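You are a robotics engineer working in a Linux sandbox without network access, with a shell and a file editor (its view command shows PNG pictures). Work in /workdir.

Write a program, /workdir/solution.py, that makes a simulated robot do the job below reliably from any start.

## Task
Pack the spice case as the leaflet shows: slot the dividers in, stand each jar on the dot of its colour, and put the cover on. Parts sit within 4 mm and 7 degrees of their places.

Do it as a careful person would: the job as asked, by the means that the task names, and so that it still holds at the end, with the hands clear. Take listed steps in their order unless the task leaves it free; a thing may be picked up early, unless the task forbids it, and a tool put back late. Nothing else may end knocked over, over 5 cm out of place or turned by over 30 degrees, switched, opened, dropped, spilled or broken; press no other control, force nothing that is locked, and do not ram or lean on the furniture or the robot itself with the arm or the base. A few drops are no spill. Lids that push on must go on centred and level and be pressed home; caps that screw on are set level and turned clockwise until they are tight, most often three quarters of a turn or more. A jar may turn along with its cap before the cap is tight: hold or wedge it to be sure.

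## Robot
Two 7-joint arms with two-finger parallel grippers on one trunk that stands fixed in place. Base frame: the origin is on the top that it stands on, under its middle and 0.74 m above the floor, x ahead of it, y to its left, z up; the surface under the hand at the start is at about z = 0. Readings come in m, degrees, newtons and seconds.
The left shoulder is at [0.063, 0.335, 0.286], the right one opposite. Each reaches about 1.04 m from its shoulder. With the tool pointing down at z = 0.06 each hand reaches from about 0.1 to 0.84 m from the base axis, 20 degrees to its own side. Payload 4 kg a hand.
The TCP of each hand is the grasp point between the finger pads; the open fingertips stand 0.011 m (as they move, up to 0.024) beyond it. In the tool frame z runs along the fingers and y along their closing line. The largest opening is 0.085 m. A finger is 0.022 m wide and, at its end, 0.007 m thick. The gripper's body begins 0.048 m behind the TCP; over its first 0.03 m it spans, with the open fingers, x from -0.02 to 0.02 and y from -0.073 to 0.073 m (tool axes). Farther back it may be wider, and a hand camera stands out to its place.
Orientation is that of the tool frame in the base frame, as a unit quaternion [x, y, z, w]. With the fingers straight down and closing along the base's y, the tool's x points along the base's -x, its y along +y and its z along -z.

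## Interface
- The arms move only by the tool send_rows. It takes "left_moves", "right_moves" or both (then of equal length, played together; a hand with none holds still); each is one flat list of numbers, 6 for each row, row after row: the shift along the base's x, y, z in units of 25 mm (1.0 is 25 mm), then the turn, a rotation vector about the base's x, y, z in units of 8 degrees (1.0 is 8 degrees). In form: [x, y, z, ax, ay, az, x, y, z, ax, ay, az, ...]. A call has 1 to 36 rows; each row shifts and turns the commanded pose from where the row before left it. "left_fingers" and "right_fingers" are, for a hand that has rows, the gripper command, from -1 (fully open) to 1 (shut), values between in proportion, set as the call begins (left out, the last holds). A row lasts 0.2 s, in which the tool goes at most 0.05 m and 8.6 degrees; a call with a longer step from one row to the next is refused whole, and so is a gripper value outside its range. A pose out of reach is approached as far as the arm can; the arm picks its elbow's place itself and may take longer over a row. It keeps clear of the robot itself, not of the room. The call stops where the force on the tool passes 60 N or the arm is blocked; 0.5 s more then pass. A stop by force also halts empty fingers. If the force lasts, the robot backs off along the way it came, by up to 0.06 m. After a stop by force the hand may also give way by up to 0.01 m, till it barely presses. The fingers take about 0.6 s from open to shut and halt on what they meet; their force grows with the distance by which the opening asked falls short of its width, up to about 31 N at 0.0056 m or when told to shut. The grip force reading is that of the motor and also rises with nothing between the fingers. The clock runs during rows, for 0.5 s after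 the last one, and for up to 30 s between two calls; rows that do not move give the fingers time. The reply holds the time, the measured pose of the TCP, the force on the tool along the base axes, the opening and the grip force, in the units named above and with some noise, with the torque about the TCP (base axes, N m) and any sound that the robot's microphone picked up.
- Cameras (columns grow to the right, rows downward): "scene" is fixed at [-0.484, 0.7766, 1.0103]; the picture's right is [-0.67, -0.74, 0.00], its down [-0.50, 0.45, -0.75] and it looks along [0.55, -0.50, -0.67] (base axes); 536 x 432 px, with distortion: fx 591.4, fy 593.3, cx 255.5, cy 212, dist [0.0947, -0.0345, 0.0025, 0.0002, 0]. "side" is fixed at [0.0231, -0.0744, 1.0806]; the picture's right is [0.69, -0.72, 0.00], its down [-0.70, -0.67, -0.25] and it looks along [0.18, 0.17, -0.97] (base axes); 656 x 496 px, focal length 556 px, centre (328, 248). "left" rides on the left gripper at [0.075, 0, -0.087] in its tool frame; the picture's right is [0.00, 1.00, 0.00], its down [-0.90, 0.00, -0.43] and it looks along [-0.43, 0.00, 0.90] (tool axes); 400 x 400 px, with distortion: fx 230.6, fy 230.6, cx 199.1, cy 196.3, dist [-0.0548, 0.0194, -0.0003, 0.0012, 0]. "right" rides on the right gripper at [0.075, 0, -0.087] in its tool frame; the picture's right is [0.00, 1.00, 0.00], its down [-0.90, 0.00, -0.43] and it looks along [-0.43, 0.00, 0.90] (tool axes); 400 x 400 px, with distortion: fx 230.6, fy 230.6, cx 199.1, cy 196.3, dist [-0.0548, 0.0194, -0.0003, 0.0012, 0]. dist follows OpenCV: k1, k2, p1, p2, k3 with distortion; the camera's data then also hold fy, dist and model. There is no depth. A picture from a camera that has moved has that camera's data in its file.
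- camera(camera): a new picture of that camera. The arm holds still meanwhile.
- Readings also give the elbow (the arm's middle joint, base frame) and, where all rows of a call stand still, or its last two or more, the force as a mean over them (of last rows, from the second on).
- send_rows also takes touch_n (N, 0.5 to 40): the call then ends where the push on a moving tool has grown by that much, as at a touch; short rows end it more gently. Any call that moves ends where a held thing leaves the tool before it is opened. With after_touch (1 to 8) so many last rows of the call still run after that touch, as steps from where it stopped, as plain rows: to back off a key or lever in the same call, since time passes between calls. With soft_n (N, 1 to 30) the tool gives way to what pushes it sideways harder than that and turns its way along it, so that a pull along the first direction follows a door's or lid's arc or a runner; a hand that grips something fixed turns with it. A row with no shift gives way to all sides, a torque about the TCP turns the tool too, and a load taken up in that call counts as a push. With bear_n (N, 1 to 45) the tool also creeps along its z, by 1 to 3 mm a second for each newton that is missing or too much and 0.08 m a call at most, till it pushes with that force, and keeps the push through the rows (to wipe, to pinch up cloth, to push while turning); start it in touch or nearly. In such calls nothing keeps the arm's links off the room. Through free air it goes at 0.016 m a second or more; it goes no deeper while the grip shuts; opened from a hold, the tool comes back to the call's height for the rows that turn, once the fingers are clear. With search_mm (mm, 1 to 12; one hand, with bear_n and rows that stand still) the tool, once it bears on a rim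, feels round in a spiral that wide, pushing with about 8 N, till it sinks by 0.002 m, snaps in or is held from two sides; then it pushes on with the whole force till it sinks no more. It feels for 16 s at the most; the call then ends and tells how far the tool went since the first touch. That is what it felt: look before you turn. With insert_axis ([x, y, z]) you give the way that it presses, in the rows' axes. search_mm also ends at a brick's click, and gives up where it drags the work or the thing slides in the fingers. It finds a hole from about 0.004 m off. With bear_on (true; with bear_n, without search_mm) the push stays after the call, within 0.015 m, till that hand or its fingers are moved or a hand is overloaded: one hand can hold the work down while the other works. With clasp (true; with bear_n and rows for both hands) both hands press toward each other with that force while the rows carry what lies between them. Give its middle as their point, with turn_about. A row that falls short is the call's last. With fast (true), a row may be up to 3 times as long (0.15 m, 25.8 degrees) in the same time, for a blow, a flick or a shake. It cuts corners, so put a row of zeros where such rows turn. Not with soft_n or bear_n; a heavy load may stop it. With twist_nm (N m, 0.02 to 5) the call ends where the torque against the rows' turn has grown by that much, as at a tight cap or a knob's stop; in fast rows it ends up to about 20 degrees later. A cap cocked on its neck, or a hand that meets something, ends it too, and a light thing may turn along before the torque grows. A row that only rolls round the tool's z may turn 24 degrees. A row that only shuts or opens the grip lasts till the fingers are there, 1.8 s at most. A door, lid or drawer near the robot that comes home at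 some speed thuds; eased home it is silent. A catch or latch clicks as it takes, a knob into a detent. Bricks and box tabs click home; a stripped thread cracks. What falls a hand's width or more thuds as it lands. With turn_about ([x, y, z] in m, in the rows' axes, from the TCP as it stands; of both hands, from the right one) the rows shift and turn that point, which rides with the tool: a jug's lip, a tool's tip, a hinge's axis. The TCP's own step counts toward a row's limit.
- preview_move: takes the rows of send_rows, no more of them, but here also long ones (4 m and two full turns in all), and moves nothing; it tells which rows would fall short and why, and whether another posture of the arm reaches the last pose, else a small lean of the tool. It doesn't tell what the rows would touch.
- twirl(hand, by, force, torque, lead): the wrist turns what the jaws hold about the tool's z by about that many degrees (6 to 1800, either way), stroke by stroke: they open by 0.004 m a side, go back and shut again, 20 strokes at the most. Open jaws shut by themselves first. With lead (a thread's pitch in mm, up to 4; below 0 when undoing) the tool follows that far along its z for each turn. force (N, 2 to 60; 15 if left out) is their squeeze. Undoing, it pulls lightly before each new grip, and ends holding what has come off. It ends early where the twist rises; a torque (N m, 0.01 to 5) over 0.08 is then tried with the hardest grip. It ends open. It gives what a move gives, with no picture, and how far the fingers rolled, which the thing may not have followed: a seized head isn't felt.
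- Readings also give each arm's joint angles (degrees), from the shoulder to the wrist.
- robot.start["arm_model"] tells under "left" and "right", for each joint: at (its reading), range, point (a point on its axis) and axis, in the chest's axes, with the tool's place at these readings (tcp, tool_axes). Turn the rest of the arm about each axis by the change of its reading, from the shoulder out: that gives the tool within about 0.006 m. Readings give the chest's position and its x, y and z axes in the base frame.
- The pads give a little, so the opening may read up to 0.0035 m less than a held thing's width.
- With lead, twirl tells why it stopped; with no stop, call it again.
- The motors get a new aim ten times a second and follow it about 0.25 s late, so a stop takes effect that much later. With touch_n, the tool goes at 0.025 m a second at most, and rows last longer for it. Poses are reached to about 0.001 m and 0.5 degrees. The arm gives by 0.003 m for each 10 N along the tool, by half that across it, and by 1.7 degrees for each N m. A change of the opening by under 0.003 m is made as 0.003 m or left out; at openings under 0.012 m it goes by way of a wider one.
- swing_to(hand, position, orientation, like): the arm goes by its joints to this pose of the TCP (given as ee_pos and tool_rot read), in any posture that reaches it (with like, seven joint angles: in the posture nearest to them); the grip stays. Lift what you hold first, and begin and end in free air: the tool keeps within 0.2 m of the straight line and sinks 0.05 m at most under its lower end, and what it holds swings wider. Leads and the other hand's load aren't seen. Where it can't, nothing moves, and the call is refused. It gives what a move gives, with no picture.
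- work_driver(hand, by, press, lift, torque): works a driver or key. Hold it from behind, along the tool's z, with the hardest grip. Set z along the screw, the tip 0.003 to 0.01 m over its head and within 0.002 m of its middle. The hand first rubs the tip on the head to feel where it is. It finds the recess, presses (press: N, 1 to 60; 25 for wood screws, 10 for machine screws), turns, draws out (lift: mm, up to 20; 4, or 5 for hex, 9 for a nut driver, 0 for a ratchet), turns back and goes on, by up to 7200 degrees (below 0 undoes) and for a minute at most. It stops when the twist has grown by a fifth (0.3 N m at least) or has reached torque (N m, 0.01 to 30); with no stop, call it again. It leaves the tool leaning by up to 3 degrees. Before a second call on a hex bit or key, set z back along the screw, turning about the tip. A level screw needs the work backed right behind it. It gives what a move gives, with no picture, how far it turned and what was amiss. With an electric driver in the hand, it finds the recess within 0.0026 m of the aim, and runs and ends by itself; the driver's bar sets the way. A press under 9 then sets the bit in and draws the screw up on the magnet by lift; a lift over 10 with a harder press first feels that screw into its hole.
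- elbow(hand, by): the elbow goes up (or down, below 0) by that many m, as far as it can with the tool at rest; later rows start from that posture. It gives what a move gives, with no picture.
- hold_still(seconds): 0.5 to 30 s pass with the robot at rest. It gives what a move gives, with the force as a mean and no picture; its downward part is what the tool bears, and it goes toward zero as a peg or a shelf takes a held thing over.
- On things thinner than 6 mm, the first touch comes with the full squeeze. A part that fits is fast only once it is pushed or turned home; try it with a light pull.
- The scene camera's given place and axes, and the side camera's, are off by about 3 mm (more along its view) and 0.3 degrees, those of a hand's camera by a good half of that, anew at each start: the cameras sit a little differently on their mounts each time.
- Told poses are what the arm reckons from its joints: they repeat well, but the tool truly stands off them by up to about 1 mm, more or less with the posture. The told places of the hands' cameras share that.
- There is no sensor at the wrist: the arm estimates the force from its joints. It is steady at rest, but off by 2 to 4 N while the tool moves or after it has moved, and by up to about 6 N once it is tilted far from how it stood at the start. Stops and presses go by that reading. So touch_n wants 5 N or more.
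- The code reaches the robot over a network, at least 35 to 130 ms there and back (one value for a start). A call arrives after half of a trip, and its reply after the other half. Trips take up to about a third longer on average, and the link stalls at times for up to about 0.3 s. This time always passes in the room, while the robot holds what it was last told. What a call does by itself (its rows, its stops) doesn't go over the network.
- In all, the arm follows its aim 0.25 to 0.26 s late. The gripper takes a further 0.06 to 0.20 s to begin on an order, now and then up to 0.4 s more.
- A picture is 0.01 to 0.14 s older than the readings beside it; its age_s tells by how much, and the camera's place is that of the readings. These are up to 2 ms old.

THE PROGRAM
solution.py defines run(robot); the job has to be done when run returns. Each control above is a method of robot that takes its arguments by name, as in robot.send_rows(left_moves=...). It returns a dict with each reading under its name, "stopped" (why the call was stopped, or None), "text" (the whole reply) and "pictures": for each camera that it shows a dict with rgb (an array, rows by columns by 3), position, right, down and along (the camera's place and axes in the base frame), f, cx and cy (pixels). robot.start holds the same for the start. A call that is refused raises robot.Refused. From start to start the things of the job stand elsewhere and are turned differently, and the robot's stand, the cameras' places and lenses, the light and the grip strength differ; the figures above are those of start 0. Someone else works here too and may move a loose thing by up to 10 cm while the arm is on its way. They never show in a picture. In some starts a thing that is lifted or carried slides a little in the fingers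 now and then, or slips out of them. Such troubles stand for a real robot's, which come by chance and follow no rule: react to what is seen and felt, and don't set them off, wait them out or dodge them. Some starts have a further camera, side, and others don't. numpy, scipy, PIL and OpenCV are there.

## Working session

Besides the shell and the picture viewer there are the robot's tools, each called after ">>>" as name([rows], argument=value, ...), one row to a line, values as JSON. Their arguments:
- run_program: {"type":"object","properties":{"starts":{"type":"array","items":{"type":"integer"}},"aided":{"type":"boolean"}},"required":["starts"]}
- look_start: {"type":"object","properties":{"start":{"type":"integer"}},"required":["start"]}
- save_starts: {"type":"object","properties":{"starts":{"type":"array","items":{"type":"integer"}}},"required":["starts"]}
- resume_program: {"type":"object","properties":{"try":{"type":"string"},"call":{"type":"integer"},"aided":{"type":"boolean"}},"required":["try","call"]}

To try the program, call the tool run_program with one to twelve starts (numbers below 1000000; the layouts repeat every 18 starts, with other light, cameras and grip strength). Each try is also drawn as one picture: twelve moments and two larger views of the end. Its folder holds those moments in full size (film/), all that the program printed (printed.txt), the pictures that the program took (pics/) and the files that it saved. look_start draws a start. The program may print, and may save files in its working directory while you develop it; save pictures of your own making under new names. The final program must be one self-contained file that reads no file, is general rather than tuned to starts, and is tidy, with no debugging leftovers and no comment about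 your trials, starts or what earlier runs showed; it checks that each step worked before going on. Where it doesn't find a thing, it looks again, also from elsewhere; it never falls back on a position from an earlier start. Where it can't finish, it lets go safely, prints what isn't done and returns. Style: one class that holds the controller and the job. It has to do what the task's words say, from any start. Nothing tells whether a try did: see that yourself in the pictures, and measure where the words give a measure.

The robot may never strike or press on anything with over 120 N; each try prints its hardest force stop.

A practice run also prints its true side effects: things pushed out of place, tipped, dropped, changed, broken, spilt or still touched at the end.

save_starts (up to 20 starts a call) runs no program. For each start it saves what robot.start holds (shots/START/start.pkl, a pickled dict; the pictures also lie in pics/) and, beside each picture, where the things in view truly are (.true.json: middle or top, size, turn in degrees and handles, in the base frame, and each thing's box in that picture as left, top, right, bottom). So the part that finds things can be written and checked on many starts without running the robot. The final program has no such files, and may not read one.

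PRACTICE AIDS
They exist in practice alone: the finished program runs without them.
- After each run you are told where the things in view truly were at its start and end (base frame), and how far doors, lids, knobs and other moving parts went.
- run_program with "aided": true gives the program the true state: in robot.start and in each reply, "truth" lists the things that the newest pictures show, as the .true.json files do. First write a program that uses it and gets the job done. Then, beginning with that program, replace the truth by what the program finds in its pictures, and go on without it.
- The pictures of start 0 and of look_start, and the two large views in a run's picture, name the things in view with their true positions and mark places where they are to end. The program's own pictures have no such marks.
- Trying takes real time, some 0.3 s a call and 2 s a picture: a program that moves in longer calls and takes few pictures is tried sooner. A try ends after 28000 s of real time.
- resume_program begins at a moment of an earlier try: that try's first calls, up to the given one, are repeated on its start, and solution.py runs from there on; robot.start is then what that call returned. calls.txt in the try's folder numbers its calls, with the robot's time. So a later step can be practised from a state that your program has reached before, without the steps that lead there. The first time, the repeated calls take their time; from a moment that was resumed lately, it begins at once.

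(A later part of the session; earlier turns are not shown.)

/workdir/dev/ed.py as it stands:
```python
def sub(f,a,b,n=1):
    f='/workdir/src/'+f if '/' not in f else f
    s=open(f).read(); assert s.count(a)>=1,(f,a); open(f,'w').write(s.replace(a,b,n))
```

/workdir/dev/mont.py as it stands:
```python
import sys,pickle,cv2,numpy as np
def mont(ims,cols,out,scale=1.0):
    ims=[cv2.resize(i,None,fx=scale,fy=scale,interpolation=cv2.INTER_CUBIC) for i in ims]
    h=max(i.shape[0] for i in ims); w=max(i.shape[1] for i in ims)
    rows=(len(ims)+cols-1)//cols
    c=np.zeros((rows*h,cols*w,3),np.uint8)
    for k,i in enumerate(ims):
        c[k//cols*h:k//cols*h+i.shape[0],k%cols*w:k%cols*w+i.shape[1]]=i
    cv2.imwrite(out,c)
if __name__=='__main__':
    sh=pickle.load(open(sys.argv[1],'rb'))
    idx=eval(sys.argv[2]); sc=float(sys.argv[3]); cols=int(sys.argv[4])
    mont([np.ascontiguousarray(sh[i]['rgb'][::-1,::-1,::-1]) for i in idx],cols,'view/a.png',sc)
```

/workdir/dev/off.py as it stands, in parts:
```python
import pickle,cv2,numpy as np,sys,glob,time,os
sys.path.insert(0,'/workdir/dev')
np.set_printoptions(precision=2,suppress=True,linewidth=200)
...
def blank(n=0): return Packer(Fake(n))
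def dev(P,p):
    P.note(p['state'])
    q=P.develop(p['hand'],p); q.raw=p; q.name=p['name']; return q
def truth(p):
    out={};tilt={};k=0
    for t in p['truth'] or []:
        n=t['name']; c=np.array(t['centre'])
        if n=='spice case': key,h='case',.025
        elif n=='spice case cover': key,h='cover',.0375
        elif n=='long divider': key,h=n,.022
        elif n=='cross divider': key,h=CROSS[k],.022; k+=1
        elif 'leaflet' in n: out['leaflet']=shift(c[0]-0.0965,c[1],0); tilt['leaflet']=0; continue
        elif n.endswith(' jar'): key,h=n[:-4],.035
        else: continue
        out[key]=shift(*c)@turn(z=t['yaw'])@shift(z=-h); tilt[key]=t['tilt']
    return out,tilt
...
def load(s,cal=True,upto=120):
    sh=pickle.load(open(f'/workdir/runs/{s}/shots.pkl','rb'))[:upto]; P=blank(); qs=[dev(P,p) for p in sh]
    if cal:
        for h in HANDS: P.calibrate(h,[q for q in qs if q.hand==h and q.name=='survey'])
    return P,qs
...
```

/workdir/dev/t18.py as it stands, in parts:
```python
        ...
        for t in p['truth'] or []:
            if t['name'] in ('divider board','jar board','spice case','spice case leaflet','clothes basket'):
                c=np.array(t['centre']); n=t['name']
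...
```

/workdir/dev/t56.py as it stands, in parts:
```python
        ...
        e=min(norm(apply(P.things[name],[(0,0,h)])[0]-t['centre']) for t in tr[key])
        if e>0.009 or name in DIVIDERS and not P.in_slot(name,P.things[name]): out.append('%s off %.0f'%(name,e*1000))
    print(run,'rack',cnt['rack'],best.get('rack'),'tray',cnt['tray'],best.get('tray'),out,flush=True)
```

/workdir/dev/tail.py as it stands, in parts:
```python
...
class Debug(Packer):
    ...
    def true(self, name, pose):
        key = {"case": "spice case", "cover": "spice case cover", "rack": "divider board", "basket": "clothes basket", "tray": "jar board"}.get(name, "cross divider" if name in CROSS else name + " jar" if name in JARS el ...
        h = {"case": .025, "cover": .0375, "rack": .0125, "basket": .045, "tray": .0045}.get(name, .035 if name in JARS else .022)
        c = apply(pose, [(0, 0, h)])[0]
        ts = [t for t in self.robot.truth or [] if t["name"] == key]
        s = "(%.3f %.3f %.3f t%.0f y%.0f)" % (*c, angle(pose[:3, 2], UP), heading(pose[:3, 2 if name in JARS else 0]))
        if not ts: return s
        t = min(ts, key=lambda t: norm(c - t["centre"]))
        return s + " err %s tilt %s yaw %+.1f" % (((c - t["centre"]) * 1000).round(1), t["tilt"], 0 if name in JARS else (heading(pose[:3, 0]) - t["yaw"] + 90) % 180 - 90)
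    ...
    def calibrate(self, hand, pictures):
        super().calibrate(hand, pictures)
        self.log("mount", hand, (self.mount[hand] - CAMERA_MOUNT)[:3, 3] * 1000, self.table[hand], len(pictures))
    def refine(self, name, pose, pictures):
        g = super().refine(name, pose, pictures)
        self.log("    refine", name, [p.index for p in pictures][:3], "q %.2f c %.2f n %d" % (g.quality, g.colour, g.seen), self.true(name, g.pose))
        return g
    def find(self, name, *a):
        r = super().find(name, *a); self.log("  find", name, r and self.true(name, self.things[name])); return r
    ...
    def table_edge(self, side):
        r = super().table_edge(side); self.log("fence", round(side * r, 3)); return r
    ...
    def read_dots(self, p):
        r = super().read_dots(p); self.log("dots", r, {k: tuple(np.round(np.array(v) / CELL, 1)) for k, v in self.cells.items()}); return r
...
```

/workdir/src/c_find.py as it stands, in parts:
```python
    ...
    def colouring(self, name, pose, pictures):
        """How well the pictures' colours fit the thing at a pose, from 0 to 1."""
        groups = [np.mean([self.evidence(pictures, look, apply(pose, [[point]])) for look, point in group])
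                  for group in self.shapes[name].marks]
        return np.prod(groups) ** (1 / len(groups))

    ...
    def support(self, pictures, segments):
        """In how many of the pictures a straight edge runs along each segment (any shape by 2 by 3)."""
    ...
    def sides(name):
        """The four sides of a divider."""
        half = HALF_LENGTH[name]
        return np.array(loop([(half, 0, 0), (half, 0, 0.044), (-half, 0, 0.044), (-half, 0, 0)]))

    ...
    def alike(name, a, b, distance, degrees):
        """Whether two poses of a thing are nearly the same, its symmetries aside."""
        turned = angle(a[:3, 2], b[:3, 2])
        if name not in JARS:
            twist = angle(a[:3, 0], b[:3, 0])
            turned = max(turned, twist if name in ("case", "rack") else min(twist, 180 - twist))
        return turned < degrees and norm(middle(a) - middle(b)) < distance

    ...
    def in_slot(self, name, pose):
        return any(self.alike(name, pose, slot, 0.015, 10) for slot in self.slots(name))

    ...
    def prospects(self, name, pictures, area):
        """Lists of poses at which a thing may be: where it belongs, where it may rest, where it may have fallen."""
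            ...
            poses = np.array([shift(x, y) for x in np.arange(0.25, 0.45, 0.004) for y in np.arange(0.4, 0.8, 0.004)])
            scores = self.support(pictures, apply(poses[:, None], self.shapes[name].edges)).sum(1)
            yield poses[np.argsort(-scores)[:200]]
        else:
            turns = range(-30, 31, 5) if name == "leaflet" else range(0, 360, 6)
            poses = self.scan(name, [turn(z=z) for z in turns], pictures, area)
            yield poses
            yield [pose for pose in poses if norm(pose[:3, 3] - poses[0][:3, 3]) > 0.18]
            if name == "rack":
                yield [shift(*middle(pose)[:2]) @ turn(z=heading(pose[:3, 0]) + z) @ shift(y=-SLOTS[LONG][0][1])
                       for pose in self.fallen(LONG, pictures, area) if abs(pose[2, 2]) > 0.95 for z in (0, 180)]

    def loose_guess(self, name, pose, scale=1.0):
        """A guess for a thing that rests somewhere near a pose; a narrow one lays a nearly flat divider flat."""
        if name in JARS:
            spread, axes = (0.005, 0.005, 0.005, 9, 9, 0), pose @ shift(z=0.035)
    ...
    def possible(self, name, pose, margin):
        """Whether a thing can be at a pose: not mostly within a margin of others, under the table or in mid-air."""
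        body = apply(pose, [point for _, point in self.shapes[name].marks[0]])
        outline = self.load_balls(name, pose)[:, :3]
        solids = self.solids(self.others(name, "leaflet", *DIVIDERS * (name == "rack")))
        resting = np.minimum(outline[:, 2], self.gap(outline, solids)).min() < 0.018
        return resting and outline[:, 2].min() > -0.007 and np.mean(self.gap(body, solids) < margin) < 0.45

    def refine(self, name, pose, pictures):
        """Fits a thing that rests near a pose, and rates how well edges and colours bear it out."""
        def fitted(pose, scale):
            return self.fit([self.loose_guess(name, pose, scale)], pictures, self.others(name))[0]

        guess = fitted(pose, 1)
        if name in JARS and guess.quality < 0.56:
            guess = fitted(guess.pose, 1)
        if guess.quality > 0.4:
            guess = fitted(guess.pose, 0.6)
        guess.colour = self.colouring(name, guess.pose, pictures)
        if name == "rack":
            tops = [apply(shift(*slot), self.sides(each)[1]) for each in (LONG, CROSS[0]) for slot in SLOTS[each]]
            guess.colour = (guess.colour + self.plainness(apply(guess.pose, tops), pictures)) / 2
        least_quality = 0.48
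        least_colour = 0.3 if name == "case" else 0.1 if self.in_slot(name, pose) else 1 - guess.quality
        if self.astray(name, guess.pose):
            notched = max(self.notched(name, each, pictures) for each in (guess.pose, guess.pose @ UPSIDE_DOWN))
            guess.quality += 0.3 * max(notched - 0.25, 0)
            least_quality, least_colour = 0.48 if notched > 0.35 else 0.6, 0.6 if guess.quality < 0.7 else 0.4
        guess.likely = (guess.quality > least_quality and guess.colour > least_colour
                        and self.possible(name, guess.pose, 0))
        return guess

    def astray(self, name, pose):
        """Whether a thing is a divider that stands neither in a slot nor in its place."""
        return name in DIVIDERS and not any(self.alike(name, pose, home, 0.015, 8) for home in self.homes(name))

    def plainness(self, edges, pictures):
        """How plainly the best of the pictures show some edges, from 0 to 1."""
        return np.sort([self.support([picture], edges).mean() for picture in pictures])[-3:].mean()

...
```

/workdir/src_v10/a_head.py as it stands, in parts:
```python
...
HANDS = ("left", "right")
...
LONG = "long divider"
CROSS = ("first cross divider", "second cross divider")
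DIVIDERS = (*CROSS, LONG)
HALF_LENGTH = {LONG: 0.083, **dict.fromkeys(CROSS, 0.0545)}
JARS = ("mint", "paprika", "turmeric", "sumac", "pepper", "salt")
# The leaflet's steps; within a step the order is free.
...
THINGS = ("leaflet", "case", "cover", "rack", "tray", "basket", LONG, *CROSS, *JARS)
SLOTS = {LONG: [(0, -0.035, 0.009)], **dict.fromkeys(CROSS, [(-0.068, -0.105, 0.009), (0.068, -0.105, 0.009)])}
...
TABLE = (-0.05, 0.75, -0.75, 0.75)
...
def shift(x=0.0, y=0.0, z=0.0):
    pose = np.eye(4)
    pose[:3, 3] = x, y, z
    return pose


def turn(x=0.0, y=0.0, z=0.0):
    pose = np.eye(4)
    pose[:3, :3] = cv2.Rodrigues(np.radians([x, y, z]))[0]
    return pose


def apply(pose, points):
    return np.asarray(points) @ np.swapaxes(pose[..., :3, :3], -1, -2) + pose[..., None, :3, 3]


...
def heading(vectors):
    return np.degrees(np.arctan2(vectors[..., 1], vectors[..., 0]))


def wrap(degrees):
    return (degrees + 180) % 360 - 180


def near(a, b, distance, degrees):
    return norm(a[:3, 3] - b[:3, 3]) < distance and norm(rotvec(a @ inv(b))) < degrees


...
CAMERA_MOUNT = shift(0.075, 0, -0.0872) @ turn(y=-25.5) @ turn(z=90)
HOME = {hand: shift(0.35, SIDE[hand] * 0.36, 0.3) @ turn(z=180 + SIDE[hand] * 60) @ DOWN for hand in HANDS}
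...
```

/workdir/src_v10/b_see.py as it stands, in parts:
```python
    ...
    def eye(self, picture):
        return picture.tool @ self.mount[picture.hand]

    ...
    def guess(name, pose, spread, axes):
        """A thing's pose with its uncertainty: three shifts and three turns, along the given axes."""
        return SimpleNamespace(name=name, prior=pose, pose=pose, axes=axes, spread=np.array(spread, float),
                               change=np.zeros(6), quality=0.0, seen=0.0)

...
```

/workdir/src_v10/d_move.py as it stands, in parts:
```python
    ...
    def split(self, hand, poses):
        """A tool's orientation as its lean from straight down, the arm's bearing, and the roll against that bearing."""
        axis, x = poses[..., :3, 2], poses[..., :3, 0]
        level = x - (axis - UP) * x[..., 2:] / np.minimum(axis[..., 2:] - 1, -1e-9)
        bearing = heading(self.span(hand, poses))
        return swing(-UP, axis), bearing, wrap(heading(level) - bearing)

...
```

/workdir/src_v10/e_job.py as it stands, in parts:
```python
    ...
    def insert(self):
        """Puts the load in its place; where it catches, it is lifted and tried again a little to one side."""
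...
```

```bash
cd /workdir; cut -c1-190 runs/044_start7210/log.txt | grep -E "divider|rack|SEARCH|REVIEW|PLAN|take|stop" | grep -v "refine .* q 0\.[0-4]" | head -100
```

```text
 50   87     refine rack [0, 1, 2] q 0.61 c 0.47 n 555 (0.373 0.306 0.012 t0 y86) err [29.6 -2.1 -1.2] tilt 0 yaw -0.2
 50   87   find rack (0.373 0.306 0.012 t0 y86) err [29.6 -2.1 -1.2] tilt 0 yaw -0.2
 50   87     refine long divider [0, 1, 2] q 0.55 c 0.36 n 308 (0.306 0.027 0.053 t81 y-15) err [  -1.6 -284.2   21.8] tilt 0 yaw +78.8
 50   87     refine long divider [0, 1, 2] q 0.73 c 0.48 n 365 (0.308 0.310 0.032 t179 y86) err [-0.2 -0.5  1.3] tilt 0 yaw -0.3
 50   87     refine long divider [0, 1, 2] q 0.57 c 0.49 n 359 (0.238 0.355 0.032 t171 y86) err [-70.1  44.3   0.8] tilt 0 yaw -0.3
 50   87     refine long divider [0, 1, 2] q 0.57 c 0.43 n 354 (0.496 -0.112 0.027 t28 y-90) err [ 187.7 -423.    -3.8] tilt 0 yaw +4.1
 50   87     refine long divider [0, 1, 2] q 0.67 c 0.06 n 325 (0.327 0.309 0.056 t78 y-94) err [19.2 -2.2 24.8] tilt 0 yaw -0.3
 50   87     refine long divider [0, 1, 2] q 0.54 c 0.51 n 320 (0.233 0.277 0.033 t172 y86) err [-75.3 -34.3   1.6] tilt 0 yaw +0.2
 50   87     refine long divider [0, 1, 2] q 0.63 c 0.31 n 435 (0.327 0.308 0.056 t105 y85) err [18.6 -2.6 25. ] tilt 0 yaw -0.7
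 50   87     refine long divider [0, 1, 2] q 0.55 c 0.50 n 366 (0.306 0.307 0.052 t32 y78) err [-1.7 -3.9 20.6] tilt 0 yaw -8.4
 50   87     refine long divider [0, 1, 2] q 0.54 c 0.37 n 335 (0.219 0.263 0.033 t140 y85) err [-88.9 -47.7   2.1] tilt 0 yaw -1.3
 50   87     refine long divider [0, 1, 2] q 0.52 c 0.33 n 331 (0.222 0.323 0.031 t40 y86) err [-85.6  12.5  -0.3] tilt 0 yaw -0.5
 50   87     refine long divider [0, 1, 2] q 0.74 c 0.65 n 346 (0.308 0.310 0.032 t1 y86) err [-0.2 -0.6  1.2] tilt 0 yaw -0.3
 50   87   find long divider (0.308 0.310 0.032 t1 y86) err [-0.2 -0.6  1.2] tilt 0 yaw -0.3
 50   87     refine first cross divider [0, 1, 2] q 0.61 c 0.52 n 271 (0.240 0.384 0.032 t171 y86) err [-2.9 -0.2  0.9] tilt 0 yaw -0.0
 50   87     refine first cross divider [0, 1, 2] q 0.60 c 0.46 n 237 (0.240 0.384 0.031 t9 y86) err [-3.  -0.5  0.4] tilt 0 yaw +0.4
 50   87     refine first cross divider [0, 1, 2] q 0.59 c 0.62 n 208 (0.231 0.248 0.033 t173 y86) err [-2.3  0.1  1.7] tilt 0 yaw +0.3
 50   87   find first cross divider False
 50   87     refine second cross divider [0, 1, 2] q 0.61 c 0.50 n 276 (0.243 0.383 0.032 t178 y86) err [-0.1 -0.7  1. ] tilt 0 yaw -0.1
 50   87     refine second cross divider [0, 1, 2] q 0.63 c 0.55 n 261 (0.243 0.383 0.032 t2 y86) err [-0.1 -0.6  1. ] tilt 0 yaw +0.1
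 50   87     refine second cross divider [0, 1, 2] q 0.60 c 0.62 n 209 (0.231 0.248 0.033 t173 y86) err [-2.3  0.2  1.6] tilt 0 yaw +0.3
 50   87   find second cross divider False
 51   87 PLAN long divider left cost 1.04 lean 6/6 roll 84/37 w 0.003 goal [ 0.3  -0.01  0.  ] 12.1s
 53  119     refine long divider [10] q 0.98 c 0.61 n 146 (0.307 0.312 0.036 t2 y86) err [-0.5  1.4  4.7] tilt 0 yaw -0.3
 53  119     refine long divider [10, 0, 1] q 0.79 c 0.66 n 490 (0.307 0.310 0.032 t2 y86) err [-0.7 -0.5  0.6] tilt 0 yaw -0.3
 55  121     refine long divider [11] q 1.02 c 0.65 n 185 (0.308 0.317 0.033 t1 y86) err [0.1 6.2 2. ] tilt 0 yaw -0.4
 55  121     refine long divider [11, 10, 0] q 0.86 c 0.65 n 713 (0.308 0.310 0.032 t1 y86) err [-0.4 -0.6  0.8] tilt 0 yaw -0.3
 63  132   take True width 0.0028 [-7.9, 24.7, -5.6, 140.7, -12.0, 16.3, -71.4]
 70  142     fit long divider [12, 13] q 0.80 n 195 d [-0.4 -0.2  1.4  0.8 -0.4 -0. ] (0.296 -0.004 0.079 t1 y-15) err [-0.1  0.6 -0.3] tilt 0 yaw -0.2
 76  147     fit long divider [14, 15] q 0.75 n 192 d [-0.3 -0.  -0.1  0.1  0.4 -0. ] (0.296 -0.004 0.061 t0 y-15) err [-0.5  0.2 -0.5] tilt 1 yaw -0.2
 76  147   misfit long divider side 0.8 high 35.8 turn 0.5
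 79  151     fit long divider [16, 17] q 0.78 n 111 d [ 0.5  0.1  0.5 -0.1 -0.2 -0. ] (0.298 -0.005 0.025 t0 y-16) err [ 0.1 -0.  -1. ] tilt 1 yaw +0.4
 79  151   misfit long divider side 0.5 high -0.3 turn 0.3
 84  156     fit long divider [18, 19] q 0.82 n 173 d [ 0.  -0.5  0.8 -0.3  0.1  0. ] (0.298 -0.005 0.026 t0 y-16) err [-0.   0.5 -0.2] tilt 0 yaw +0.4
 84  156   misfit long divider side 0.5 high -0.1 turn 0.1
 85  159 SEARCH first cross divider
 91  166     refine first cross divider [20, 21] q 0.54 c 0.01 n 140 (0.474 0.264 0.047 t177 y85) err [242.5  16.4  15.9] tilt 0 yaw -0.9
 91  166     refine first cross divider [20, 21] q 0.56 c 0.56 n 117 (0.231 0.249 0.031 t179 y86) err [-1.1  0.6  0. ] tilt 0 yaw +0.3
 91  166     refine first cross divider [20, 21] q 0.55 c 0.23 n 112 (0.520 0.014 0.042 t152 y83) err [ 287.7 -234.1   11. ] tilt 0 yaw -3.2
 91  166     refine first cross divider [20, 21] q 0.68 c 0.00 n 93 (0.341 0.311 0.041 t23 y-94) err [ 98.5 -73.2  10.4] tilt 0 yaw +0.1
 91  166     refine first cross divider [20, 21] q 0.56 c 0.00 n 123 (0.517 0.152 0.026 t21 y-90) err [284.9 -96.4  -5.4] tilt 0 yaw +3.9
 91  166     refine first cross divider [20, 21] q 0.66 c 0.06 n 28 (0.353 -0.027 0.043 t95 y-105) err [ 121.4 -275.3   12.4] tilt 0 yaw -11.0
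 91  166     refine first cross divider [20, 21] q 0.56 c 0.07 n 70 (0.289 0.084 0.038 t117 y25) err [  57.4 -163.5    7. ] tilt 0 yaw -61.4
 91  166     refine first cross divider [20, 21] q 0.56 c 0.02 n 94 (0.335 0.073 0.038 t52 y172) err [ 102.9 -175.4    6.9] tilt 0 yaw +86.0
 91  166     refine first cross divider [20, 21] q 0.56 c 0.01 n 77 (0.285 0.209 0.049 t120 y-147) err [ 52.5 -39.3  18.1] tilt 0 yaw -53.5
 91  166     refine first cross divider [20, 21] q 0.57 c 0.00 n 148 (0.328 0.306 0.046 t112 y135) err [95.8 58.5 14.9] tilt 0 yaw +48.5
 91  166     refine first cross divider [20, 21] q 0.59 c 0.38 n 107 (0.249 0.255 0.043 t52 y-120) err [16.9  6.8 11.7] tilt 0 yaw -26.1
 91  166     refine first cross divider [20, 21] q 0.56 c 0.55 n 81 (0.346 0.068 0.024 t51 y-29) err [ 113.9 -180.1   -6.6] tilt 0 yaw +64.6
 91  166   find first cross divider False
102  185     refine first cross divider [22, 23] q 0.65 c 0.12 n 136 (0.283 -0.404 0.059 t47 y-10) err [  51.5 -651.7   28.4] tilt 0 yaw +83.9
102  185     refine first cross divider [22, 23] q 0.51 c 0.49 n 120 (0.243 -0.541 0.033 t25 y-6) err [  11.5 -788.7    2.3] tilt 0 yaw +88.3
102  185     refine first cross divider [22, 23] q 0.68 c 0.10 n 109 (0.282 -0.401 0.047 t47 y10) err [  50.4 -649.4   15.6] tilt 0 yaw -76.2
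102  185     refine first cross divider [22, 23] q 0.60 c 0.34 n 146 (0.250 -0.401 0.039 t12 y-1) err [  18.4 -648.8    7.9] tilt 0 yaw -86.8
102  185     refine first cross divider [22, 23] q 0.55 c 0.16 n 140 (0.184 -0.252 0.030 t165 y-92) err [ -47.7 -499.7   -0.6] tilt 0 yaw +2.5
102  185     refine first cross divider [22, 23] q 0.57 c 0.36 n 152 (0.248 -0.602 0.009 t77 y-89) err [  15.6 -850.3  -21.7] tilt 0 yaw +4.9
102  185     refine first cross divider [22, 23] q 0.53 c 0.11 n 158 (0.181 -0.251 0.044 t24 y-95) err [ -51.2 -499.    13.4] tilt 0 yaw -1.1
102  185     refine first cross divider [22, 23] q 0.55 c 0.06 n 133 (0.311 -0.631 0.041 t7 y88) err [  79.3 -879.4   10.5] tilt 0 yaw +2.3
102  185     refine first cross divider [22, 23] q 0.54 c 0.29 n 151 (0.183 -0.332 0.033 t14 y-91) err [ -49.2 -579.6    2.1] tilt 0 yaw +3.3
102  185     refine first cross divider [22, 23] q 0.50 c 0.00 n 103 (0.263 -0.685 0.045 t28 y129) err [  31.3 -932.9   13.9] tilt 0 yaw +42.7
102  185   find first cross divider False
120  212     refine first cross divider [24, 25] q 0.64 c 0.76 n 105 (0.283 -0.080 0.069 t132 y4) err [  51.4 -327.5   38.1] tilt 0 yaw -82.0
120  212     refine first cross divider [24, 25] q 0.64 c 0.53 n 111 (0.268 -0.072 0.071 t33 y168) err [  35.7 -320.4   39.9] tilt 0 yaw +81.6
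120  212   find first cross divider (0.283 -0.080 0.069 t48 y4) err [  51.4 -327.5   38.1] tilt 0 yaw -82.0
121  212 PLAN first cross divider right cost 1.45 lean 8/12 roll -41/30 w 0.003 goal [ 0.3  -0.01  0.  ] 2.1s
131  229   take False width 0.0852 [58.0, 15.3, 18.8, 113.2, -11.4, 59.6, -29.1]
131  229 REVIEW first cross divider [ 0.29 -0.09  0.07]
183  310     refine rack [37, 38, 39] q 0.66 c 0.32 n 646 (0.365 0.306 0.012 t0 y86) err [23.9 -2.2 -1. ] tilt 0 yaw -0.4
183  310     refine second cross divider [37, 38, 39] q 0.63 c 0.55 n 239 (0.230 0.248 0.028 t179 y86) err [-2.3  0.3 -2.9] tilt 0 yaw -0.2
183  310     refine second cross divider [37, 38, 39] q 0.53 c 0.59 n 360 (0.493 -0.133 0.021 t35 y-90) err [ 261.  -381.2   -9.6] tilt 0 yaw +4.2
183  310     refine second cross divider [37, 38, 39] q 0.63 c 0.30 n 371 (0.356 -0.023 0.051 t88 y-106) err [ 123.9 -271.1   20. ] tilt 0 yaw -11.7
183  310     refine second cross divider [37, 38, 39] q 0.56 c 0.31 n 323 (0.216 0.250 0.033 t140 y84) err [-15.9   1.9   2.4] tilt 0 yaw -1.7
183  310     refine second cross divider [37, 38, 39] q 0.52 c 0.29 n 269 (0.237 0.011 0.050 t90 y73) err [   5.1 -237.3   19. ] tilt 0 yaw -12.7
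183  310     refine second cross divider [37, 38, 39] q 0.64 c 0.55 n 295 (0.237 0.384 0.033 t168 y85) err [-5.   0.3  1.7] tilt 0 yaw -0.8
183  310     refine second cross divider [37, 38, 39] q 0.54 c 0.26 n 288 (0.225 0.362 0.033 t40 y87) err [-17.4 -22.1   2.1] tilt 0 yaw +0.9
183  310     refine second cross divider [37, 38, 39] q 0.52 c 0.75 n 152 (0.351 -0.416 0.009 t91 y-179) err [ 119.  -663.7  -22.1] tilt 0 yaw -85.3
183  310   find second cross divider False
183  310     refine first cross divider [37, 38, 39] q 0.64 c 0.30 n 382 (0.356 -0.023 0.051 t89 y-106) err [ 123.9 -271.1   20. ] tilt 0 yaw -11.7
183  310     refine first cross divider [37, 38, 39] q 0.50 c 0.29 n 262 (0.236 0.011 0.050 t90 y74) err [   4.5 -237.    18.5] tilt 0 yaw -12.3
183  310     refine first cross divider [37, 38, 39] q 0.51 c 0.40 n 236 (0.339 0.040 0.030 t1 y164) err [ 106.7 -208.4   -1. ] tilt 0 yaw +78.2
183  310     refine first cross divider [37, 38, 39] q 0.50 c 0.29 n 392 (0.240 0.002 0.057 t112 y56) err [   8.2 -245.7   25.8] tilt 0 yaw -30.1
183  310   find first cross divider False
183  310     refine first cross divider [37, 38, 39] q 0.63 c 0.55 n 238 (0.230 0.248 0.028 t179 y86) err [-2.3  0.3 -2.8] tilt 0 yaw -0.2
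183  310     refine first cross divider [37, 38, 39] q 0.52 c 0.59 n 362 (0.493 -0.139 0.021 t35 y-90) err [ 261.2 -386.8   -9.9] tilt 0 yaw +3.8
183  310     refine first cross divider [37, 38, 39] q 0.65 c 0.30 n 396 (0.356 -0.023 0.051 t89 y-106) err [ 123.9 -271.1   20. ] tilt 0 yaw -11.7
183  310     refine first cross divider [37, 38, 39] q 0.56 c 0.31 n 323 (0.216 0.250 0.033 t140 y84) err [-15.9   2.3   2.1] tilt 0 yaw -1.7
183  310     refine first cross divider [37, 38, 39] q 0.51 c 0.30 n 271 (0.237 0.011 0.050 t90 y74) err [   5.1 -236.9   18.9] tilt 0 yaw -12.4
183  310     refine first cross divider [37, 38, 39] q 0.69 c 0.37 n 93 (0.340 0.040 0.028 t1 y164) err [ 107.5 -207.5   -2.5] tilt 0 yaw +78.3
183  310     refine first cross divider [37, 38, 39] q 0.64 c 0.56 n 295 (0.237 0.384 0.033 t168 y85) err [-5.   0.3  1.5] tilt 0 yaw -0.8
183  310     refine first cross divider [37, 38, 39] q 0.54 c 0.26 n 288 (0.225 0.362 0.033 t40 y87) err [-17.4 -22.    2.1] tilt 0 yaw +0.9
183  310     refine first cross divider [37, 38, 39] q 0.52 c 0.73 n 156 (0.346 -0.416 0.010 t92 y-179) err [ 113.6 -663.7  -21.4] tilt 0 yaw -85.4
183  310   find first cross divider False
183  310   truth cross divider [0.242, 0.384, 0.031] 0 -94.0
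183  310   truth cross divider [0.232, 0.248, 0.031] 0 -94.0
183  310 SEARCH first cross divider
191  351     refine first cross divider [40, 41] q 0.57 c 0.24 n 109 (0.518 0.005 0.040 t151 y83) err [ 286.  -243.3    9. ] tilt 0 yaw -3.5
191  351     refine first cross divider [40, 41] q 0.52 c 0.01 n 106 (0.291 0.192 0.028 t139 y-171) err [ 59.2 -55.5  -2.6] tilt 0 yaw -77.2
191  351     refine first cross divider [40, 41] q 0.60 c 0.60 n 90 (0.362 0.071 0.032 t53 y4) err [ 130.4 -176.9    0.9] tilt 0 yaw -81.6
191  351     refine first cross divider [40, 41] q 0.58 c 0.57 n 115 (0.232 0.248 0.031 t179 y86) err [-0.3  0.5 -0.1] tilt 0 yaw -0.3
191  351     refine first cross divider [40, 41] q 0.52 c 0.32 n 104 (0.289 0.076 0.022 t41 y-15) err [  57.1 -171.6   -8.5] tilt 0 yaw +78.9
191  351     refine first cross divider [40, 41] q 0.51 c 0.22 n 73 (0.395 0.064 0.040 t53 y12) err [ 162.9 -184.3    9.2] tilt 0 yaw -74.2
```

```bash
cd /workdir; cat runs/043_start7210/pics/016_left.json; echo; ls -d runs/03[4-9]* runs/04* | tr '\n' ' '; python - <<'E'
import pickle
sh=pickle.load(open('/workdir/runs/044_start7210/shots.pkl','rb'))
p=sh[0]; print({k:(type(v).__name__) for k,v in p.items()}); print(p['state'].keys())
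for p in sh[:10]: print(p['hand'],p['state']['left_ee_pos'],p['state']['right_ee_pos'],p['state']['left_grip_width'])
E
```

```text
{"position": [0.2939, 0.2737, 0.3802], "right": [-0.9407, 0.3391, 0.0015], "down": [0.2471, 0.6824, 0.688], "along": [0.2323, 0.6476, -0.7257], "f": 230.6, "cx": 199.1, "cy": 196.3, "fy": 230.6, "dist": [-0.0548, 0.0194, -0.0003, 0.0012, 0], "model": "radial", "age_s": 0.022}
runs/034_start5400 runs/034_start5401 runs/034_start5402 runs/034_start5403 runs/034_start5404 runs/034_start5405 runs/035_start5406 runs/035_start5407 runs/035_start5408 runs/035_start5409 runs/035_start5410 runs/035_start5411 runs/036_start5406 runs/040_start5406 runs/040_start6023 runs/040_start6024 runs/040_start6039 runs/040_start6049 runs/040_start6053 runs/041_start6001 runs/041_start6008 runs/041_start6009 runs/041_start6040 runs/041_start6047 runs/041_start6052 runs/042_start7200 runs/042_start7201 runs/042_start7202 runs/042_start7203 runs/042_start7204 runs/042_start7205 runs/043_start7206 runs/043_start7207 runs/043_start7208 runs/043_start7209 runs/043_start7210 runs/043_start7211 runs/044_start7210 {'position': 'ndarray', 'right': 'ndarray', 'down': 'ndarray', 'along': 'ndarray', 'f': 'float', 'cx': 'float', 'cy': 'float', 'fy': 'float', 'dist': 'ndarray', 'model': 'str', 'age_s': 'float', 'rgb': 'ndarray', 'hand': 'str', 'name': 'str', 'state': 'dict', 'truth': 'list', 'call': 'int', 'things': 'dict', 'packed': 'dict', 'cells': 'dict', 'load': 'NoneType'}
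dict_keys(['stopped', 'text', 'clock', 'left_ee_pos', 'left_tool_rot', 'left_force', 'left_torque', 'left_grip_width', 'left_finger_force', 'left_joint angles', 'left_elbow', 'right_ee_pos', 'right_tool_rot', 'right_force', 'right_torque', 'right_grip_width', 'right_finger_force', 'right_joint angles', 'right_elbow', "left joints allow a turn about the tool's z of", 'chest position', 'chest axes'])
left [0.3277, 0.3657, 0.3213] [0.3501, -0.3598, 0.3002] 0.0852
left [0.3757, 0.4379, 0.3035] [0.3501, -0.3598, 0.3002] 0.0852
left [0.3778, 0.2282, 0.2826] [0.3501, -0.3599, 0.3002] 0.0852
left [0.4204, 0.3187, 0.3541] [0.3501, -0.3598, 0.3002] 0.0852
left [0.3503, 0.0766, 0.3205] [0.3501, -0.3599, 0.3001] 0.0852
right [0.3505, 0.3603, 0.2992] [0.2815, -0.2684, 0.3211] 0.0852
right [0.3506, 0.3603, 0.2993] [0.4864, -0.2142, 0.3209] 0.0852
right [0.3505, 0.3603, 0.2992] [0.2502, -0.0776, 0.3217] 0.0852
right [0.3505, 0.3602, 0.2993] [0.2641, -0.3145, 0.3202] 0.0852
right [0.3506, 0.3603, 0.2993] [0.5051, -0.3886, 0.3214] 0.0852
```

```bash
cd /workdir; cat > dev/corpus.py <<'E'
# collects the survey pictures of all runs into /workdir/corpus/START.pkl, with the truth of the layout
from off import *
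import json
os.makedirs('/workdir/corpus',exist_ok=True)
lay={}; todo=[]
for d in sorted(glob.glob('/workdir/runs/0[1-9]*'),reverse=True):
    n=int(os.path.basename(d)[:3]); s=d.split('start')[-1]
    if n in (28,29,30,31) or not s.isdigit(): continue
    s=int(s); f=f'/workdir/corpus/{s}.pkl'
    if os.path.exists(d+'/shots.pkl'):
        if os.path.exists(f) and s%18 in lay: continue
        sh=[p for p in pickle.load(open(d+'/shots.pkl','rb'))[:10] if p['name']=='survey']
        if len(sh)<8 or sh[0]['state']['clock']>100: continue
        tr={}
        for p in sh:
            for t in p['truth'] or []: tr[t['name'],round(t['centre'][1],1) if t['name']=='cross divider' else 0]=t
        if not tr: continue
        lay.setdefault(s%18,list(tr.values()))
        if not os.path.exists(f): pickle.dump((sh,list(tr.values())),open(f,'wb'))
    elif n>=24: todo.append((d,s,f))
P=blank()
for d,s,f in todo:
    if os.path.exists(f): continue
    names=[x for x in sorted(glob.glob(d+'/pics/*.png')) if not os.path.basename(x).startswith('000')][:10]
    if [x.split('_')[-1][:-4] for x in names]!=['left']*5+['right']*5: print('skip',d,[os.path.basename(x) for x in names]); continue
    sh=[]
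    for x in names:
        p=json.load(open(x[:-4]+'.json')); h=x.split('_')[-1][:-4]
        p['rgb']=cv2.imread(x)[:,:,::-1].copy(); p['hand']=h; p['name']='survey'; p['truth']=None
        E=np.eye(4); E[:3,:3]=Rotation.from_matrix(np.array([p['right'],p['down'],p['along']]).T).as_matrix(); E[:3,3]=p['position']
        st=dict(P.robot.start); st.pop('pictures',None)
        for k in HANDS:
            T=E@inv(CAMERA_MOUNT) if k==h else HOME[k]
            st[k+'_ee_pos']=T[:3,3]; st[k+'_tool_rot']=Rotation.from_matrix(T[:3,:3]).as_quat(); st[k+'_grip_width']=0.0852
        p['state']=st; sh.append(p)
    pickle.dump((sh,lay[s%18]),open(f,'wb'))
print(len(os.listdir('/workdir/corpus')), len(lay))
E
cd dev; OMP_NUM_THREADS=1 timeout 560 python corpus.py; du -sh ../corpus; df -h /workdir | tail -1
```

```text
113 18
494M	../corpus
/dev/vda        252G   14G   68G  17% /
```

```bash
cd /workdir; cat > dev/t59.py <<'E'
from off import *
k,n=map(int,sys.argv[1:3])
files=sorted(glob.glob('/workdir/corpus/*.pkl'),key=lambda f:-int(os.path.basename(f)[:-4]))
res={}
for f in files[k::n]:
    sh,tr=pickle.load(open(f,'rb')); s=int(os.path.basename(f)[:-4])
    P=blank(); qs=[dev(P,p) for p in sh]
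    for h in HANDS: P.calibrate(h,[q for q in qs if q.hand==h])
    t=[t for t in tr if t['name']=='divider board'][0]; T=shift(*t['centre'][:2])@turn(z=t['yaw'])
    for name in ("leaflet","case","cover"): P.find(name,qs)
    out=[]
    for li,poses in enumerate(P.prospects('rack',qs,TABLE)):
        tried=[]
        for pose in poses:
            if len(tried)>=16: break
            if not any(P.alike('rack',pose,o,0.02,25) for o in tried) and P.possible('rack',pose,0.001):
                tried.append(pose)
                if norm(pose[:2,3]-T[:2,3])>0.2 and len(tried)>2: continue
                g=P.refine('rack',pose,qs)
                tops=apply(g.pose,[apply(shift(*slot),P.sides(e)[1]) for e in (LONG,CROSS[0]) for slot in SLOTS[e]])
                per=np.array([P.support([q],tops) for q in qs])
                out.append(dict(li=li,i=len(tried),q=g.quality,c=P.colouring('rack',g.pose,qs),per=per,ok=near(g.pose,T,0.005,2),pose=g.pose,poss=P.possible('rack',g.pose,0),seen=g.seen))
    res[s]=out
    pl=lambda o:np.sort(o['per'].mean(1))[-3:].mean()
    tt=[o for o in out if o['ok']]; ff=sorted([o for o in out if not o['ok'] and o['q']>0.46],key=lambda o:-pl(o))
    print(s,'T',['L%d#%d q%.2f c%.2f p%.2f'%(o['li'],o['i'],o['q'],o['c'],pl(o)) for o in tt][:3],'F',['L%d#%d q%.2f c%.2f p%.2f'%(o['li'],o['i'],o['q'],o['c'],pl(o)) for o in ff[:1]],flush=True)
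    pickle.dump(res,open(f'/tmp/t59_{k}.pkl','wb'))
E
cd dev; export OMP_NUM_THREADS=1; (timeout 3000 python t59.py 0 2 > /tmp/a0.txt 2>&1 &) ; (timeout 3000 python t59.py 1 2 > /tmp/a1.txt 2>&1 &); sleep 570; cat /tmp/a0.txt /tmp/a1.txt | cut -c1-170
```

```text
7211 T ['L1#1 q0.65 c0.75 p0.80', 'L3#2 q0.65 c0.75 p0.80'] F []
7209 T ['L1#1 q0.64 c0.73 p0.79', 'L3#2 q0.64 c0.73 p0.79'] F []
7207 T ['L1#1 q0.60 c0.75 p0.81', 'L3#1 q0.60 c0.75 p0.81'] F []
7205 T ['L1#1 q0.60 c0.70 p0.76', 'L3#1 q0.60 c0.70 p0.76'] F ['L1#4 q0.62 c0.35 p0.47']
7203 T ['L1#1 q0.63 c0.79 p0.80', 'L3#6 q0.63 c0.79 p0.80'] F []
7201 T ['L1#1 q0.60 c0.72 p0.84', 'L3#8 q0.60 c0.72 p0.84'] F ['L2#1 q0.46 c0.56 p0.16']
6053 T ['L2#8 q0.56 c0.51 p0.77', 'L3#5 q0.56 c0.51 p0.77'] F ['L2#1 q0.52 c0.59 p0.12']
6049 T ['L2#1 q0.64 c0.63 p0.77', 'L3#2 q0.64 c0.63 p0.77'] F []
6040 T ['L1#3 q0.65 c0.65 p0.80', 'L2#1 q0.65 c0.65 p0.80', 'L3#7 q0.65 c0.65 p0.80'] F ['L1#6 q0.60 c0.58 p0.32']
6024 T ['L1#1 q0.57 c0.73 p0.84', 'L3#4 q0.57 c0.73 p0.84'] F ['L1#10 q0.50 c0.47 p0.21']
6009 T ['L1#1 q0.63 c0.71 p0.87', 'L3#6 q0.63 c0.71 p0.87'] F []
6001 T ['L1#2 q0.64 c0.65 p0.87', 'L2#1 q0.64 c0.65 p0.87', 'L3#2 q0.64 c0.65 p0.86'] F []
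5410 T ['L1#1 q0.64 c0.70 p0.83', 'L3#3 q0.64 c0.70 p0.83'] F ['L1#7 q0.57 c0.42 p0.53']
5408 T ['L1#1 q0.64 c0.69 p0.83', 'L3#2 q0.63 c0.69 p0.83'] F ['L1#16 q0.48 c0.61 p0.04']
5406 T ['L1#3 q0.63 c0.58 p0.82', 'L2#1 q0.63 c0.58 p0.82', 'L3#4 q0.63 c0.58 p0.82'] F []
5404 T ['L1#1 q0.60 c0.79 p0.81', 'L3#4 q0.61 c0.79 p0.81'] F []
5402 T ['L1#1 q0.70 c0.68 p0.85', 'L3#1 q0.71 c0.68 p0.85'] F ['L3#2 q0.47 c0.45 p0.27']
5400 T ['L1#1 q0.59 c0.69 p0.79', 'L3#2 q0.59 c0.69 p0.79'] F []
3616 T ['L1#1 q0.65 c0.72 p0.82', 'L3#2 q0.65 c0.72 p0.82'] F []
3614 T ['L1#3 q0.62 c0.64 p0.81', 'L2#1 q0.62 c0.63 p0.81', 'L3#6 q0.62 c0.64 p0.81'] F []
3612 T ['L1#1 q0.63 c0.79 p0.78', 'L3#3 q0.63 c0.79 p0.77'] F []
3610 T ['L1#1 q0.63 c0.69 p0.83', 'L3#1 q0.63 c0.69 p0.83'] F ['L1#7 q0.57 c0.58 p0.27']
3608 T ['L1#1 q0.61 c0.76 p0.82', 'L3#6 q0.62 c0.76 p0.81'] F ['L1#15 q0.46 c0.49 p0.10']
3606 T ['L1#1 q0.67 c0.79 p0.85', 'L3#2 q0.67 c0.79 p0.85'] F []
3604 T ['L1#1 q0.62 c0.74 p0.80', 'L3#4 q0.62 c0.74 p0.80'] F []
3602 T ['L1#1 q0.69 c0.72 p0.88', 'L3#1 q0.69 c0.72 p0.88'] F []
3600 T ['L1#1 q0.59 c0.75 p0.86', 'L3#2 q0.59 c0.75 p0.86'] F ['L3#12 q0.63 c0.15 p0.19']
210 T ['L1#1 q0.64 c0.77 p0.87', 'L3#2 q0.64 c0.77 p0.87'] F []
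205 T ['L1#1 q0.62 c0.76 p0.83', 'L3#2 q0.62 c0.76 p0.83'] F []
198 T ['L1#1 q0.59 c0.74 p0.81', 'L3#2 q0.59 c0.74 p0.81'] F []
193 T ['L1#1 q0.62 c0.71 p0.85', 'L3#1 q0.63 c0.71 p0.85'] F ['L1#5 q0.55 c0.39 p0.58']
7210 T ['L2#2 q0.65 c0.58 p0.79', 'L3#1 q0.64 c0.58 p0.79', 'L3#13 q0.64 c0.58 p0.80'] F ['L2#1 q0.61 c0.38 p0.55']
7208 T ['L1#1 q0.60 c0.74 p0.82', 'L3#2 q0.60 c0.74 p0.82'] F []
7206 T ['L1#1 q0.60 c0.71 p0.86', 'L3#3 q0.60 c0.71 p0.86'] F []
7204 T ['L1#1 q0.63 c0.79 p0.73', 'L3#3 q0.63 c0.79 p0.73'] F []
7202 T ['L1#11 q0.68 c0.58 p0.88', 'L2#1 q0.68 c0.58 p0.88', 'L3#3 q0.68 c0.58 p0.88'] F []
7200 T ['L1#1 q0.58 c0.71 p0.86', 'L3#2 q0.58 c0.71 p0.86'] F []
6052 T ['L1#2 q0.63 c0.71 p0.83', 'L2#1 q0.63 c0.71 p0.83', 'L3#2 q0.63 c0.71 p0.83'] F []
6047 T ['L1#1 q0.67 c0.65 p0.83', 'L3#1 q0.67 c0.65 p0.83'] F ['L1#4 q0.58 c0.54 p0.27']
6039 T ['L1#1 q0.55 c0.70 p0.75', 'L3#2 q0.55 c0.70 p0.75'] F []
6023 T ['L1#3 q0.56 c0.61 p0.74', 'L2#1 q0.56 c0.61 p0.74', 'L3#5 q0.56 c0.61 p0.74'] F []
6008 T ['L1#1 q0.64 c0.72 p0.82', 'L3#2 q0.64 c0.72 p0.81'] F []
5411 T ['L1#1 q0.56 c0.67 p0.74', 'L3#1 q0.56 c0.67 p0.74'] F []
5409 T ['L1#4 q0.65 c0.64 p0.74', 'L2#1 q0.65 c0.64 p0.75', 'L3#2 q0.65 c0.64 p0.75'] F []
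5407 T ['L1#1 q0.63 c0.71 p0.85', 'L3#2 q0.63 c0.71 p0.85', 'L3#15 q0.63 c0.71 p0.85'] F []
5405 T ['L1#1 q0.57 c0.68 p0.78', 'L3#1 q0.57 c0.69 p0.78'] F ['L1#5 q0.52 c0.37 p0.52']
5403 T ['L1#1 q0.60 c0.79 p0.79', 'L3#6 q0.60 c0.79 p0.79'] F []
5401 T ['L1#1 q0.60 c0.77 p0.77', 'L3#8 q0.60 c0.77 p0.77'] F []
3617 T ['L1#2 q0.66 c0.64 p0.85', 'L2#1 q0.66 c0.64 p0.85', 'L3#1 q0.66 c0.64 p0.85'] F ['L2#2 q0.57 c0.59 p0.16']
3615 T ['L1#1 q0.63 c0.67 p0.88', 'L3#2 q0.63 c0.67 p0.88'] F []
3613 T ['L1#1 q0.60 c0.68 p0.82', 'L3#1 q0.60 c0.68 p0.82'] F ['L1#6 q0.60 c0.33 p0.49']
3611 T ['L1#1 q0.58 c0.74 p0.76', 'L3#1 q0.58 c0.74 p0.76'] F []
3609 T ['L1#1 q0.62 c0.73 p0.80', 'L3#2 q0.62 c0.73 p0.80'] F []
3607 T ['L1#2 q0.62 c0.64 p0.86', 'L2#1 q0.62 c0.64 p0.86', 'L3#2 q0.62 c0.64 p0.86'] F []
3605 T ['L1#1 q0.60 c0.65 p0.79', 'L3#3 q0.60 c0.64 p0.79'] F ['L1#10 q0.58 c0.37 p0.52']
3603 T ['L1#1 q0.63 c0.73 p0.79', 'L3#2 q0.63 c0.73 p0.79'] F []
3601 T ['L1#1 q0.66 c0.72 p0.81', 'L3#6 q0.66 c0.72 p0.81'] F []
215 T ['L1#1 q0.70 c0.70 p0.85', 'L3#1 q0.70 c0.70 p0.85'] F ['L3#10 q0.51 c0.25 p0.23']
207 T ['L1#1 q0.62 c0.65 p0.81', 'L3#2 q0.62 c0.65 p0.81'] F []
201 T ['L1#1 q0.61 c0.63 p0.80', 'L3#6 q0.61 c0.63 p0.80'] F []
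196 T ['L1#1 q0.66 c0.75 p0.82', 'L3#1 q0.66 c0.75 p0.82'] F []
190 T ['L1#3 q0.63 c0.65 p0.84', 'L2#1 q0.63 c0.65 p0.84', 'L3#7 q0.63 c0.65 p0.84'] F ['L2#2 q0.60 c0.33 p0.50']
184 T ['L1#1 q0.64 c0.72 p0.79', 'L3#2 q0.64 c0.72 p0.80'] F []
```

```bash
sleep 420; cd /workdir; wc -l /tmp/a0.txt /tmp/a1.txt; python - <<'E'
import pickle,numpy as np
res={}
for k in (0,1): res.update(pickle.load(open(f'/tmp/t59_{k}.pkl','rb')))
print(len(res), 'no true:',[s for s,o in res.items() if not any(x['ok'] for x in o)])
F={'pl':lambda o:np.sort(o['per'].mean(1))[-3:].mean(),
   'slotmin':lambda o:np.sort(o['per'],0)[-3:].mean(0).min(),
   'slotmean':lambda o:np.sort(o['per'],0)[-3:].mean(),
   'c+p':lambda o:(o['c']+np.sort(o['per'].mean(1))[-3:].mean())/2,
   'c+2p':lambda o:(o['c']+2*np.sort(o['per'].mean(1))[-3:].mean())/3,
   'q':lambda o:o['q']}
for n,f in F.items():
    t=np.sort([max(f(x) for x in o if x['ok']) for o in res.values() if any(x['ok'] for x in o)])
    fa=np.sort([f(x) for o in res.values() for x in o if not x['ok'] and x['q']>0.46])
    print(n,'true',t[:6].round(2),'false',fa[-6:].round(2))
E
```

```text
  57 /tmp/a0.txt
  56 /tmp/a1.txt
 113 total
113 no true: []
pl true [0.72 0.73 0.73 0.74 0.74 0.74] false [0.52 0.52 0.53 0.55 0.55 0.58]
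slotmin true [0.6  0.61 0.62 0.64 0.65 0.66] false [0.34 0.41 0.41 0.42 0.42 0.42]
slotmean true [0.72 0.74 0.74 0.76 0.77 0.77] false [0.52 0.52 0.53 0.55 0.55 0.58]
c+p true [0.64 0.67 0.67 0.68 0.68 0.68] false [0.45 0.45 0.46 0.47 0.48 0.48]
c+2p true [0.68 0.69 0.69 0.7  0.7  0.71] false [0.47 0.47 0.49 0.5  0.5  0.51]
q true [0.53 0.55 0.56 0.56 0.56 0.56] false [0.6  0.6  0.61 0.61 0.62 0.63]
```

```bash
cd /workdir; cat > /tmp/e.py <<'E'
import sys; sys.path.insert(0,'/workdir/dev')
from ed import sub
f='/workdir/src/c_find.py'
sub(f,'''        if name == "rack":
            tops = [apply(shift(*slot), self.sides(each)[1]) for each in (LONG, CROSS[0]) for slot in SLOTS[each]]
            guess.colour = (guess.colour + self.plainness(apply(guess.pose, tops), pictures)) / 2
        least_quality = 0.48
        least_colour = 0.3 if name == "case" else 0.1 if self.in_slot(name, pose) else 1 - guess.quality
        if self.astray(name, guess.pose):
''','''        least_quality = 0.48
        least_colour = 0.3 if name == "case" else 0.1 if self.in_slot(name, pose) else 1 - guess.quality
        if name == "rack":
            # Its outline fits nearly as well the wrong way round; the dividers' top edges over its slots do not.
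            tops = [apply(shift(*slot), self.sides(each)[1]) for each in (LONG, CROSS[0]) for slot in SLOTS[each]]
            guess.colour = (guess.colour + 2 * self.plainness(apply(guess.pose, tops), pictures)) / 3
            least_colour = 0.58
        elif self.astray(name, guess.pose):
''')
E
python /tmp/e.py; cat > dev/t60.py <<'E'
from off import *
k,n=map(int,sys.argv[1:3])
files=sorted(glob.glob('/workdir/corpus/*.pkl'),key=lambda f:-int(os.path.basename(f)[:-4]))
if len(sys.argv)>3: files=[f for f in files if os.path.basename(f)[:-4] in sys.argv[3:]]
res={}
for f in files[k::n]:
    sh,tr=pickle.load(open(f,'rb')); s=int(os.path.basename(f)[:-4])
    P=blank(); qs=[dev(P,p) for p in sh]
    for h in HANDS: P.calibrate(h,[q for q in qs if q.hand==h])
    def err(name,pose):
        key={"case":"spice case","cover":"spice case cover","rack":"divider board","basket":"clothes basket","tray":"jar board","leaflet":"spice case leaflet"}.get(name,"cross divider" if name in CROSS else name+" jar" if name in JARS else name)
        ts=[t for t in tr if t['name']==key]
        if not ts: return 0
        h={"case":.025,"cover":.0375,"rack":.0125,"basket":.045,"tray":.0045}.get(name,.035 if name in JARS else .022)
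        pt=(0.0965,0,0.133) if name=='leaflet' else (0,0,h)
        e=min(norm(apply(pose,[pt])[0]-t['centre']) for t in ts)
        if name in DIVIDERS and pose[2,2]<0.98: e+=1
        if name=='rack' and abs(wrap(heading(pose[:3,0])-ts[0]['yaw']))>5: e+=1
        return e
    rec={}; rf=P.refine
    def refine(name,*a):
        g=rf(name,*a); rec.setdefault(name,[]).append((float(g.quality),float(g.colour),bool(g.likely),float(err(name,g.pose)))); return g
    P.refine=refine
    for name in [x for x in THINGS if x not in DIVIDERS]+[LONG,*CROSS]: P.find(name,qs)
    out=[]
    for name in THINGS:
        if name not in P.things: out.append(name+' MISSING')
        elif err(name,P.things[name])>0.009 or name in DIVIDERS and not P.in_slot(name,P.things[name]): out.append('%s off %.0f'%(name,err(name,P.things[name])*1000))
    dots=None
    if 'case' in P.things:
        dots=P.read_dots(qs); order=tuple(sorted(P.cells,key=lambda j:(P.cells[j][1],P.cells[j][0])))
        if order not in (('mint','paprika','turmeric','sumac','pepper','salt'),('salt','pepper','sumac','turmeric','paprika','mint')): out.append('DOTS '+str(order))
        if not dots: out.append('dots unsure')
    res[s]=dict(rec=rec,edge=[P.table_edge(1),P.table_edge(-1)])
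    print(s,s%18,out,np.round(res[s]['edge'],3),flush=True)
    pickle.dump(res,open(f'/tmp/t60_{k}.pkl','wb'))
E
cd dev; export OMP_NUM_THREADS=1; (timeout 3400 python t60.py 0 2 > /tmp/a0.txt 2>&1 &) ; timeout 3400 python t60.py 1 2 > /tmp/a1.txt 2>&1; sleep 30
```

```text
(no output)
```

```bash
wc -l /tmp/a0.txt /tmp/a1.txt; cat /tmp/a0.txt /tmp/a1.txt | grep -v "\[\] " | tail -30; pgrep -fa t60
```

```text
  7 /tmp/a0.txt
  7 /tmp/a1.txt
 14 total
Traceback (most recent call last):
  File "/workdir/dev/t60.py", line 34, in <module>
    res[s]=dict(rec=rec,edge=[P.table_edge(1),P.table_edge(-1)])
                              ~~~~~~~~~~~~^^^
  File "core", line 1131, in table_edge
  File "core", line 552, in evidence
AttributeError: 'float' object has no attribute 'astype'
Traceback (most recent call last):
  File "/workdir/dev/t60.py", line 34, in <module>
    res[s]=dict(rec=rec,edge=[P.table_edge(1),P.table_edge(-1)])
                              ~~~~~~~~~~~~^^^
  File "core", line 1131, in table_edge
  File "core", line 552, in evidence
AttributeError: 'float' object has no attribute 'astype'
```

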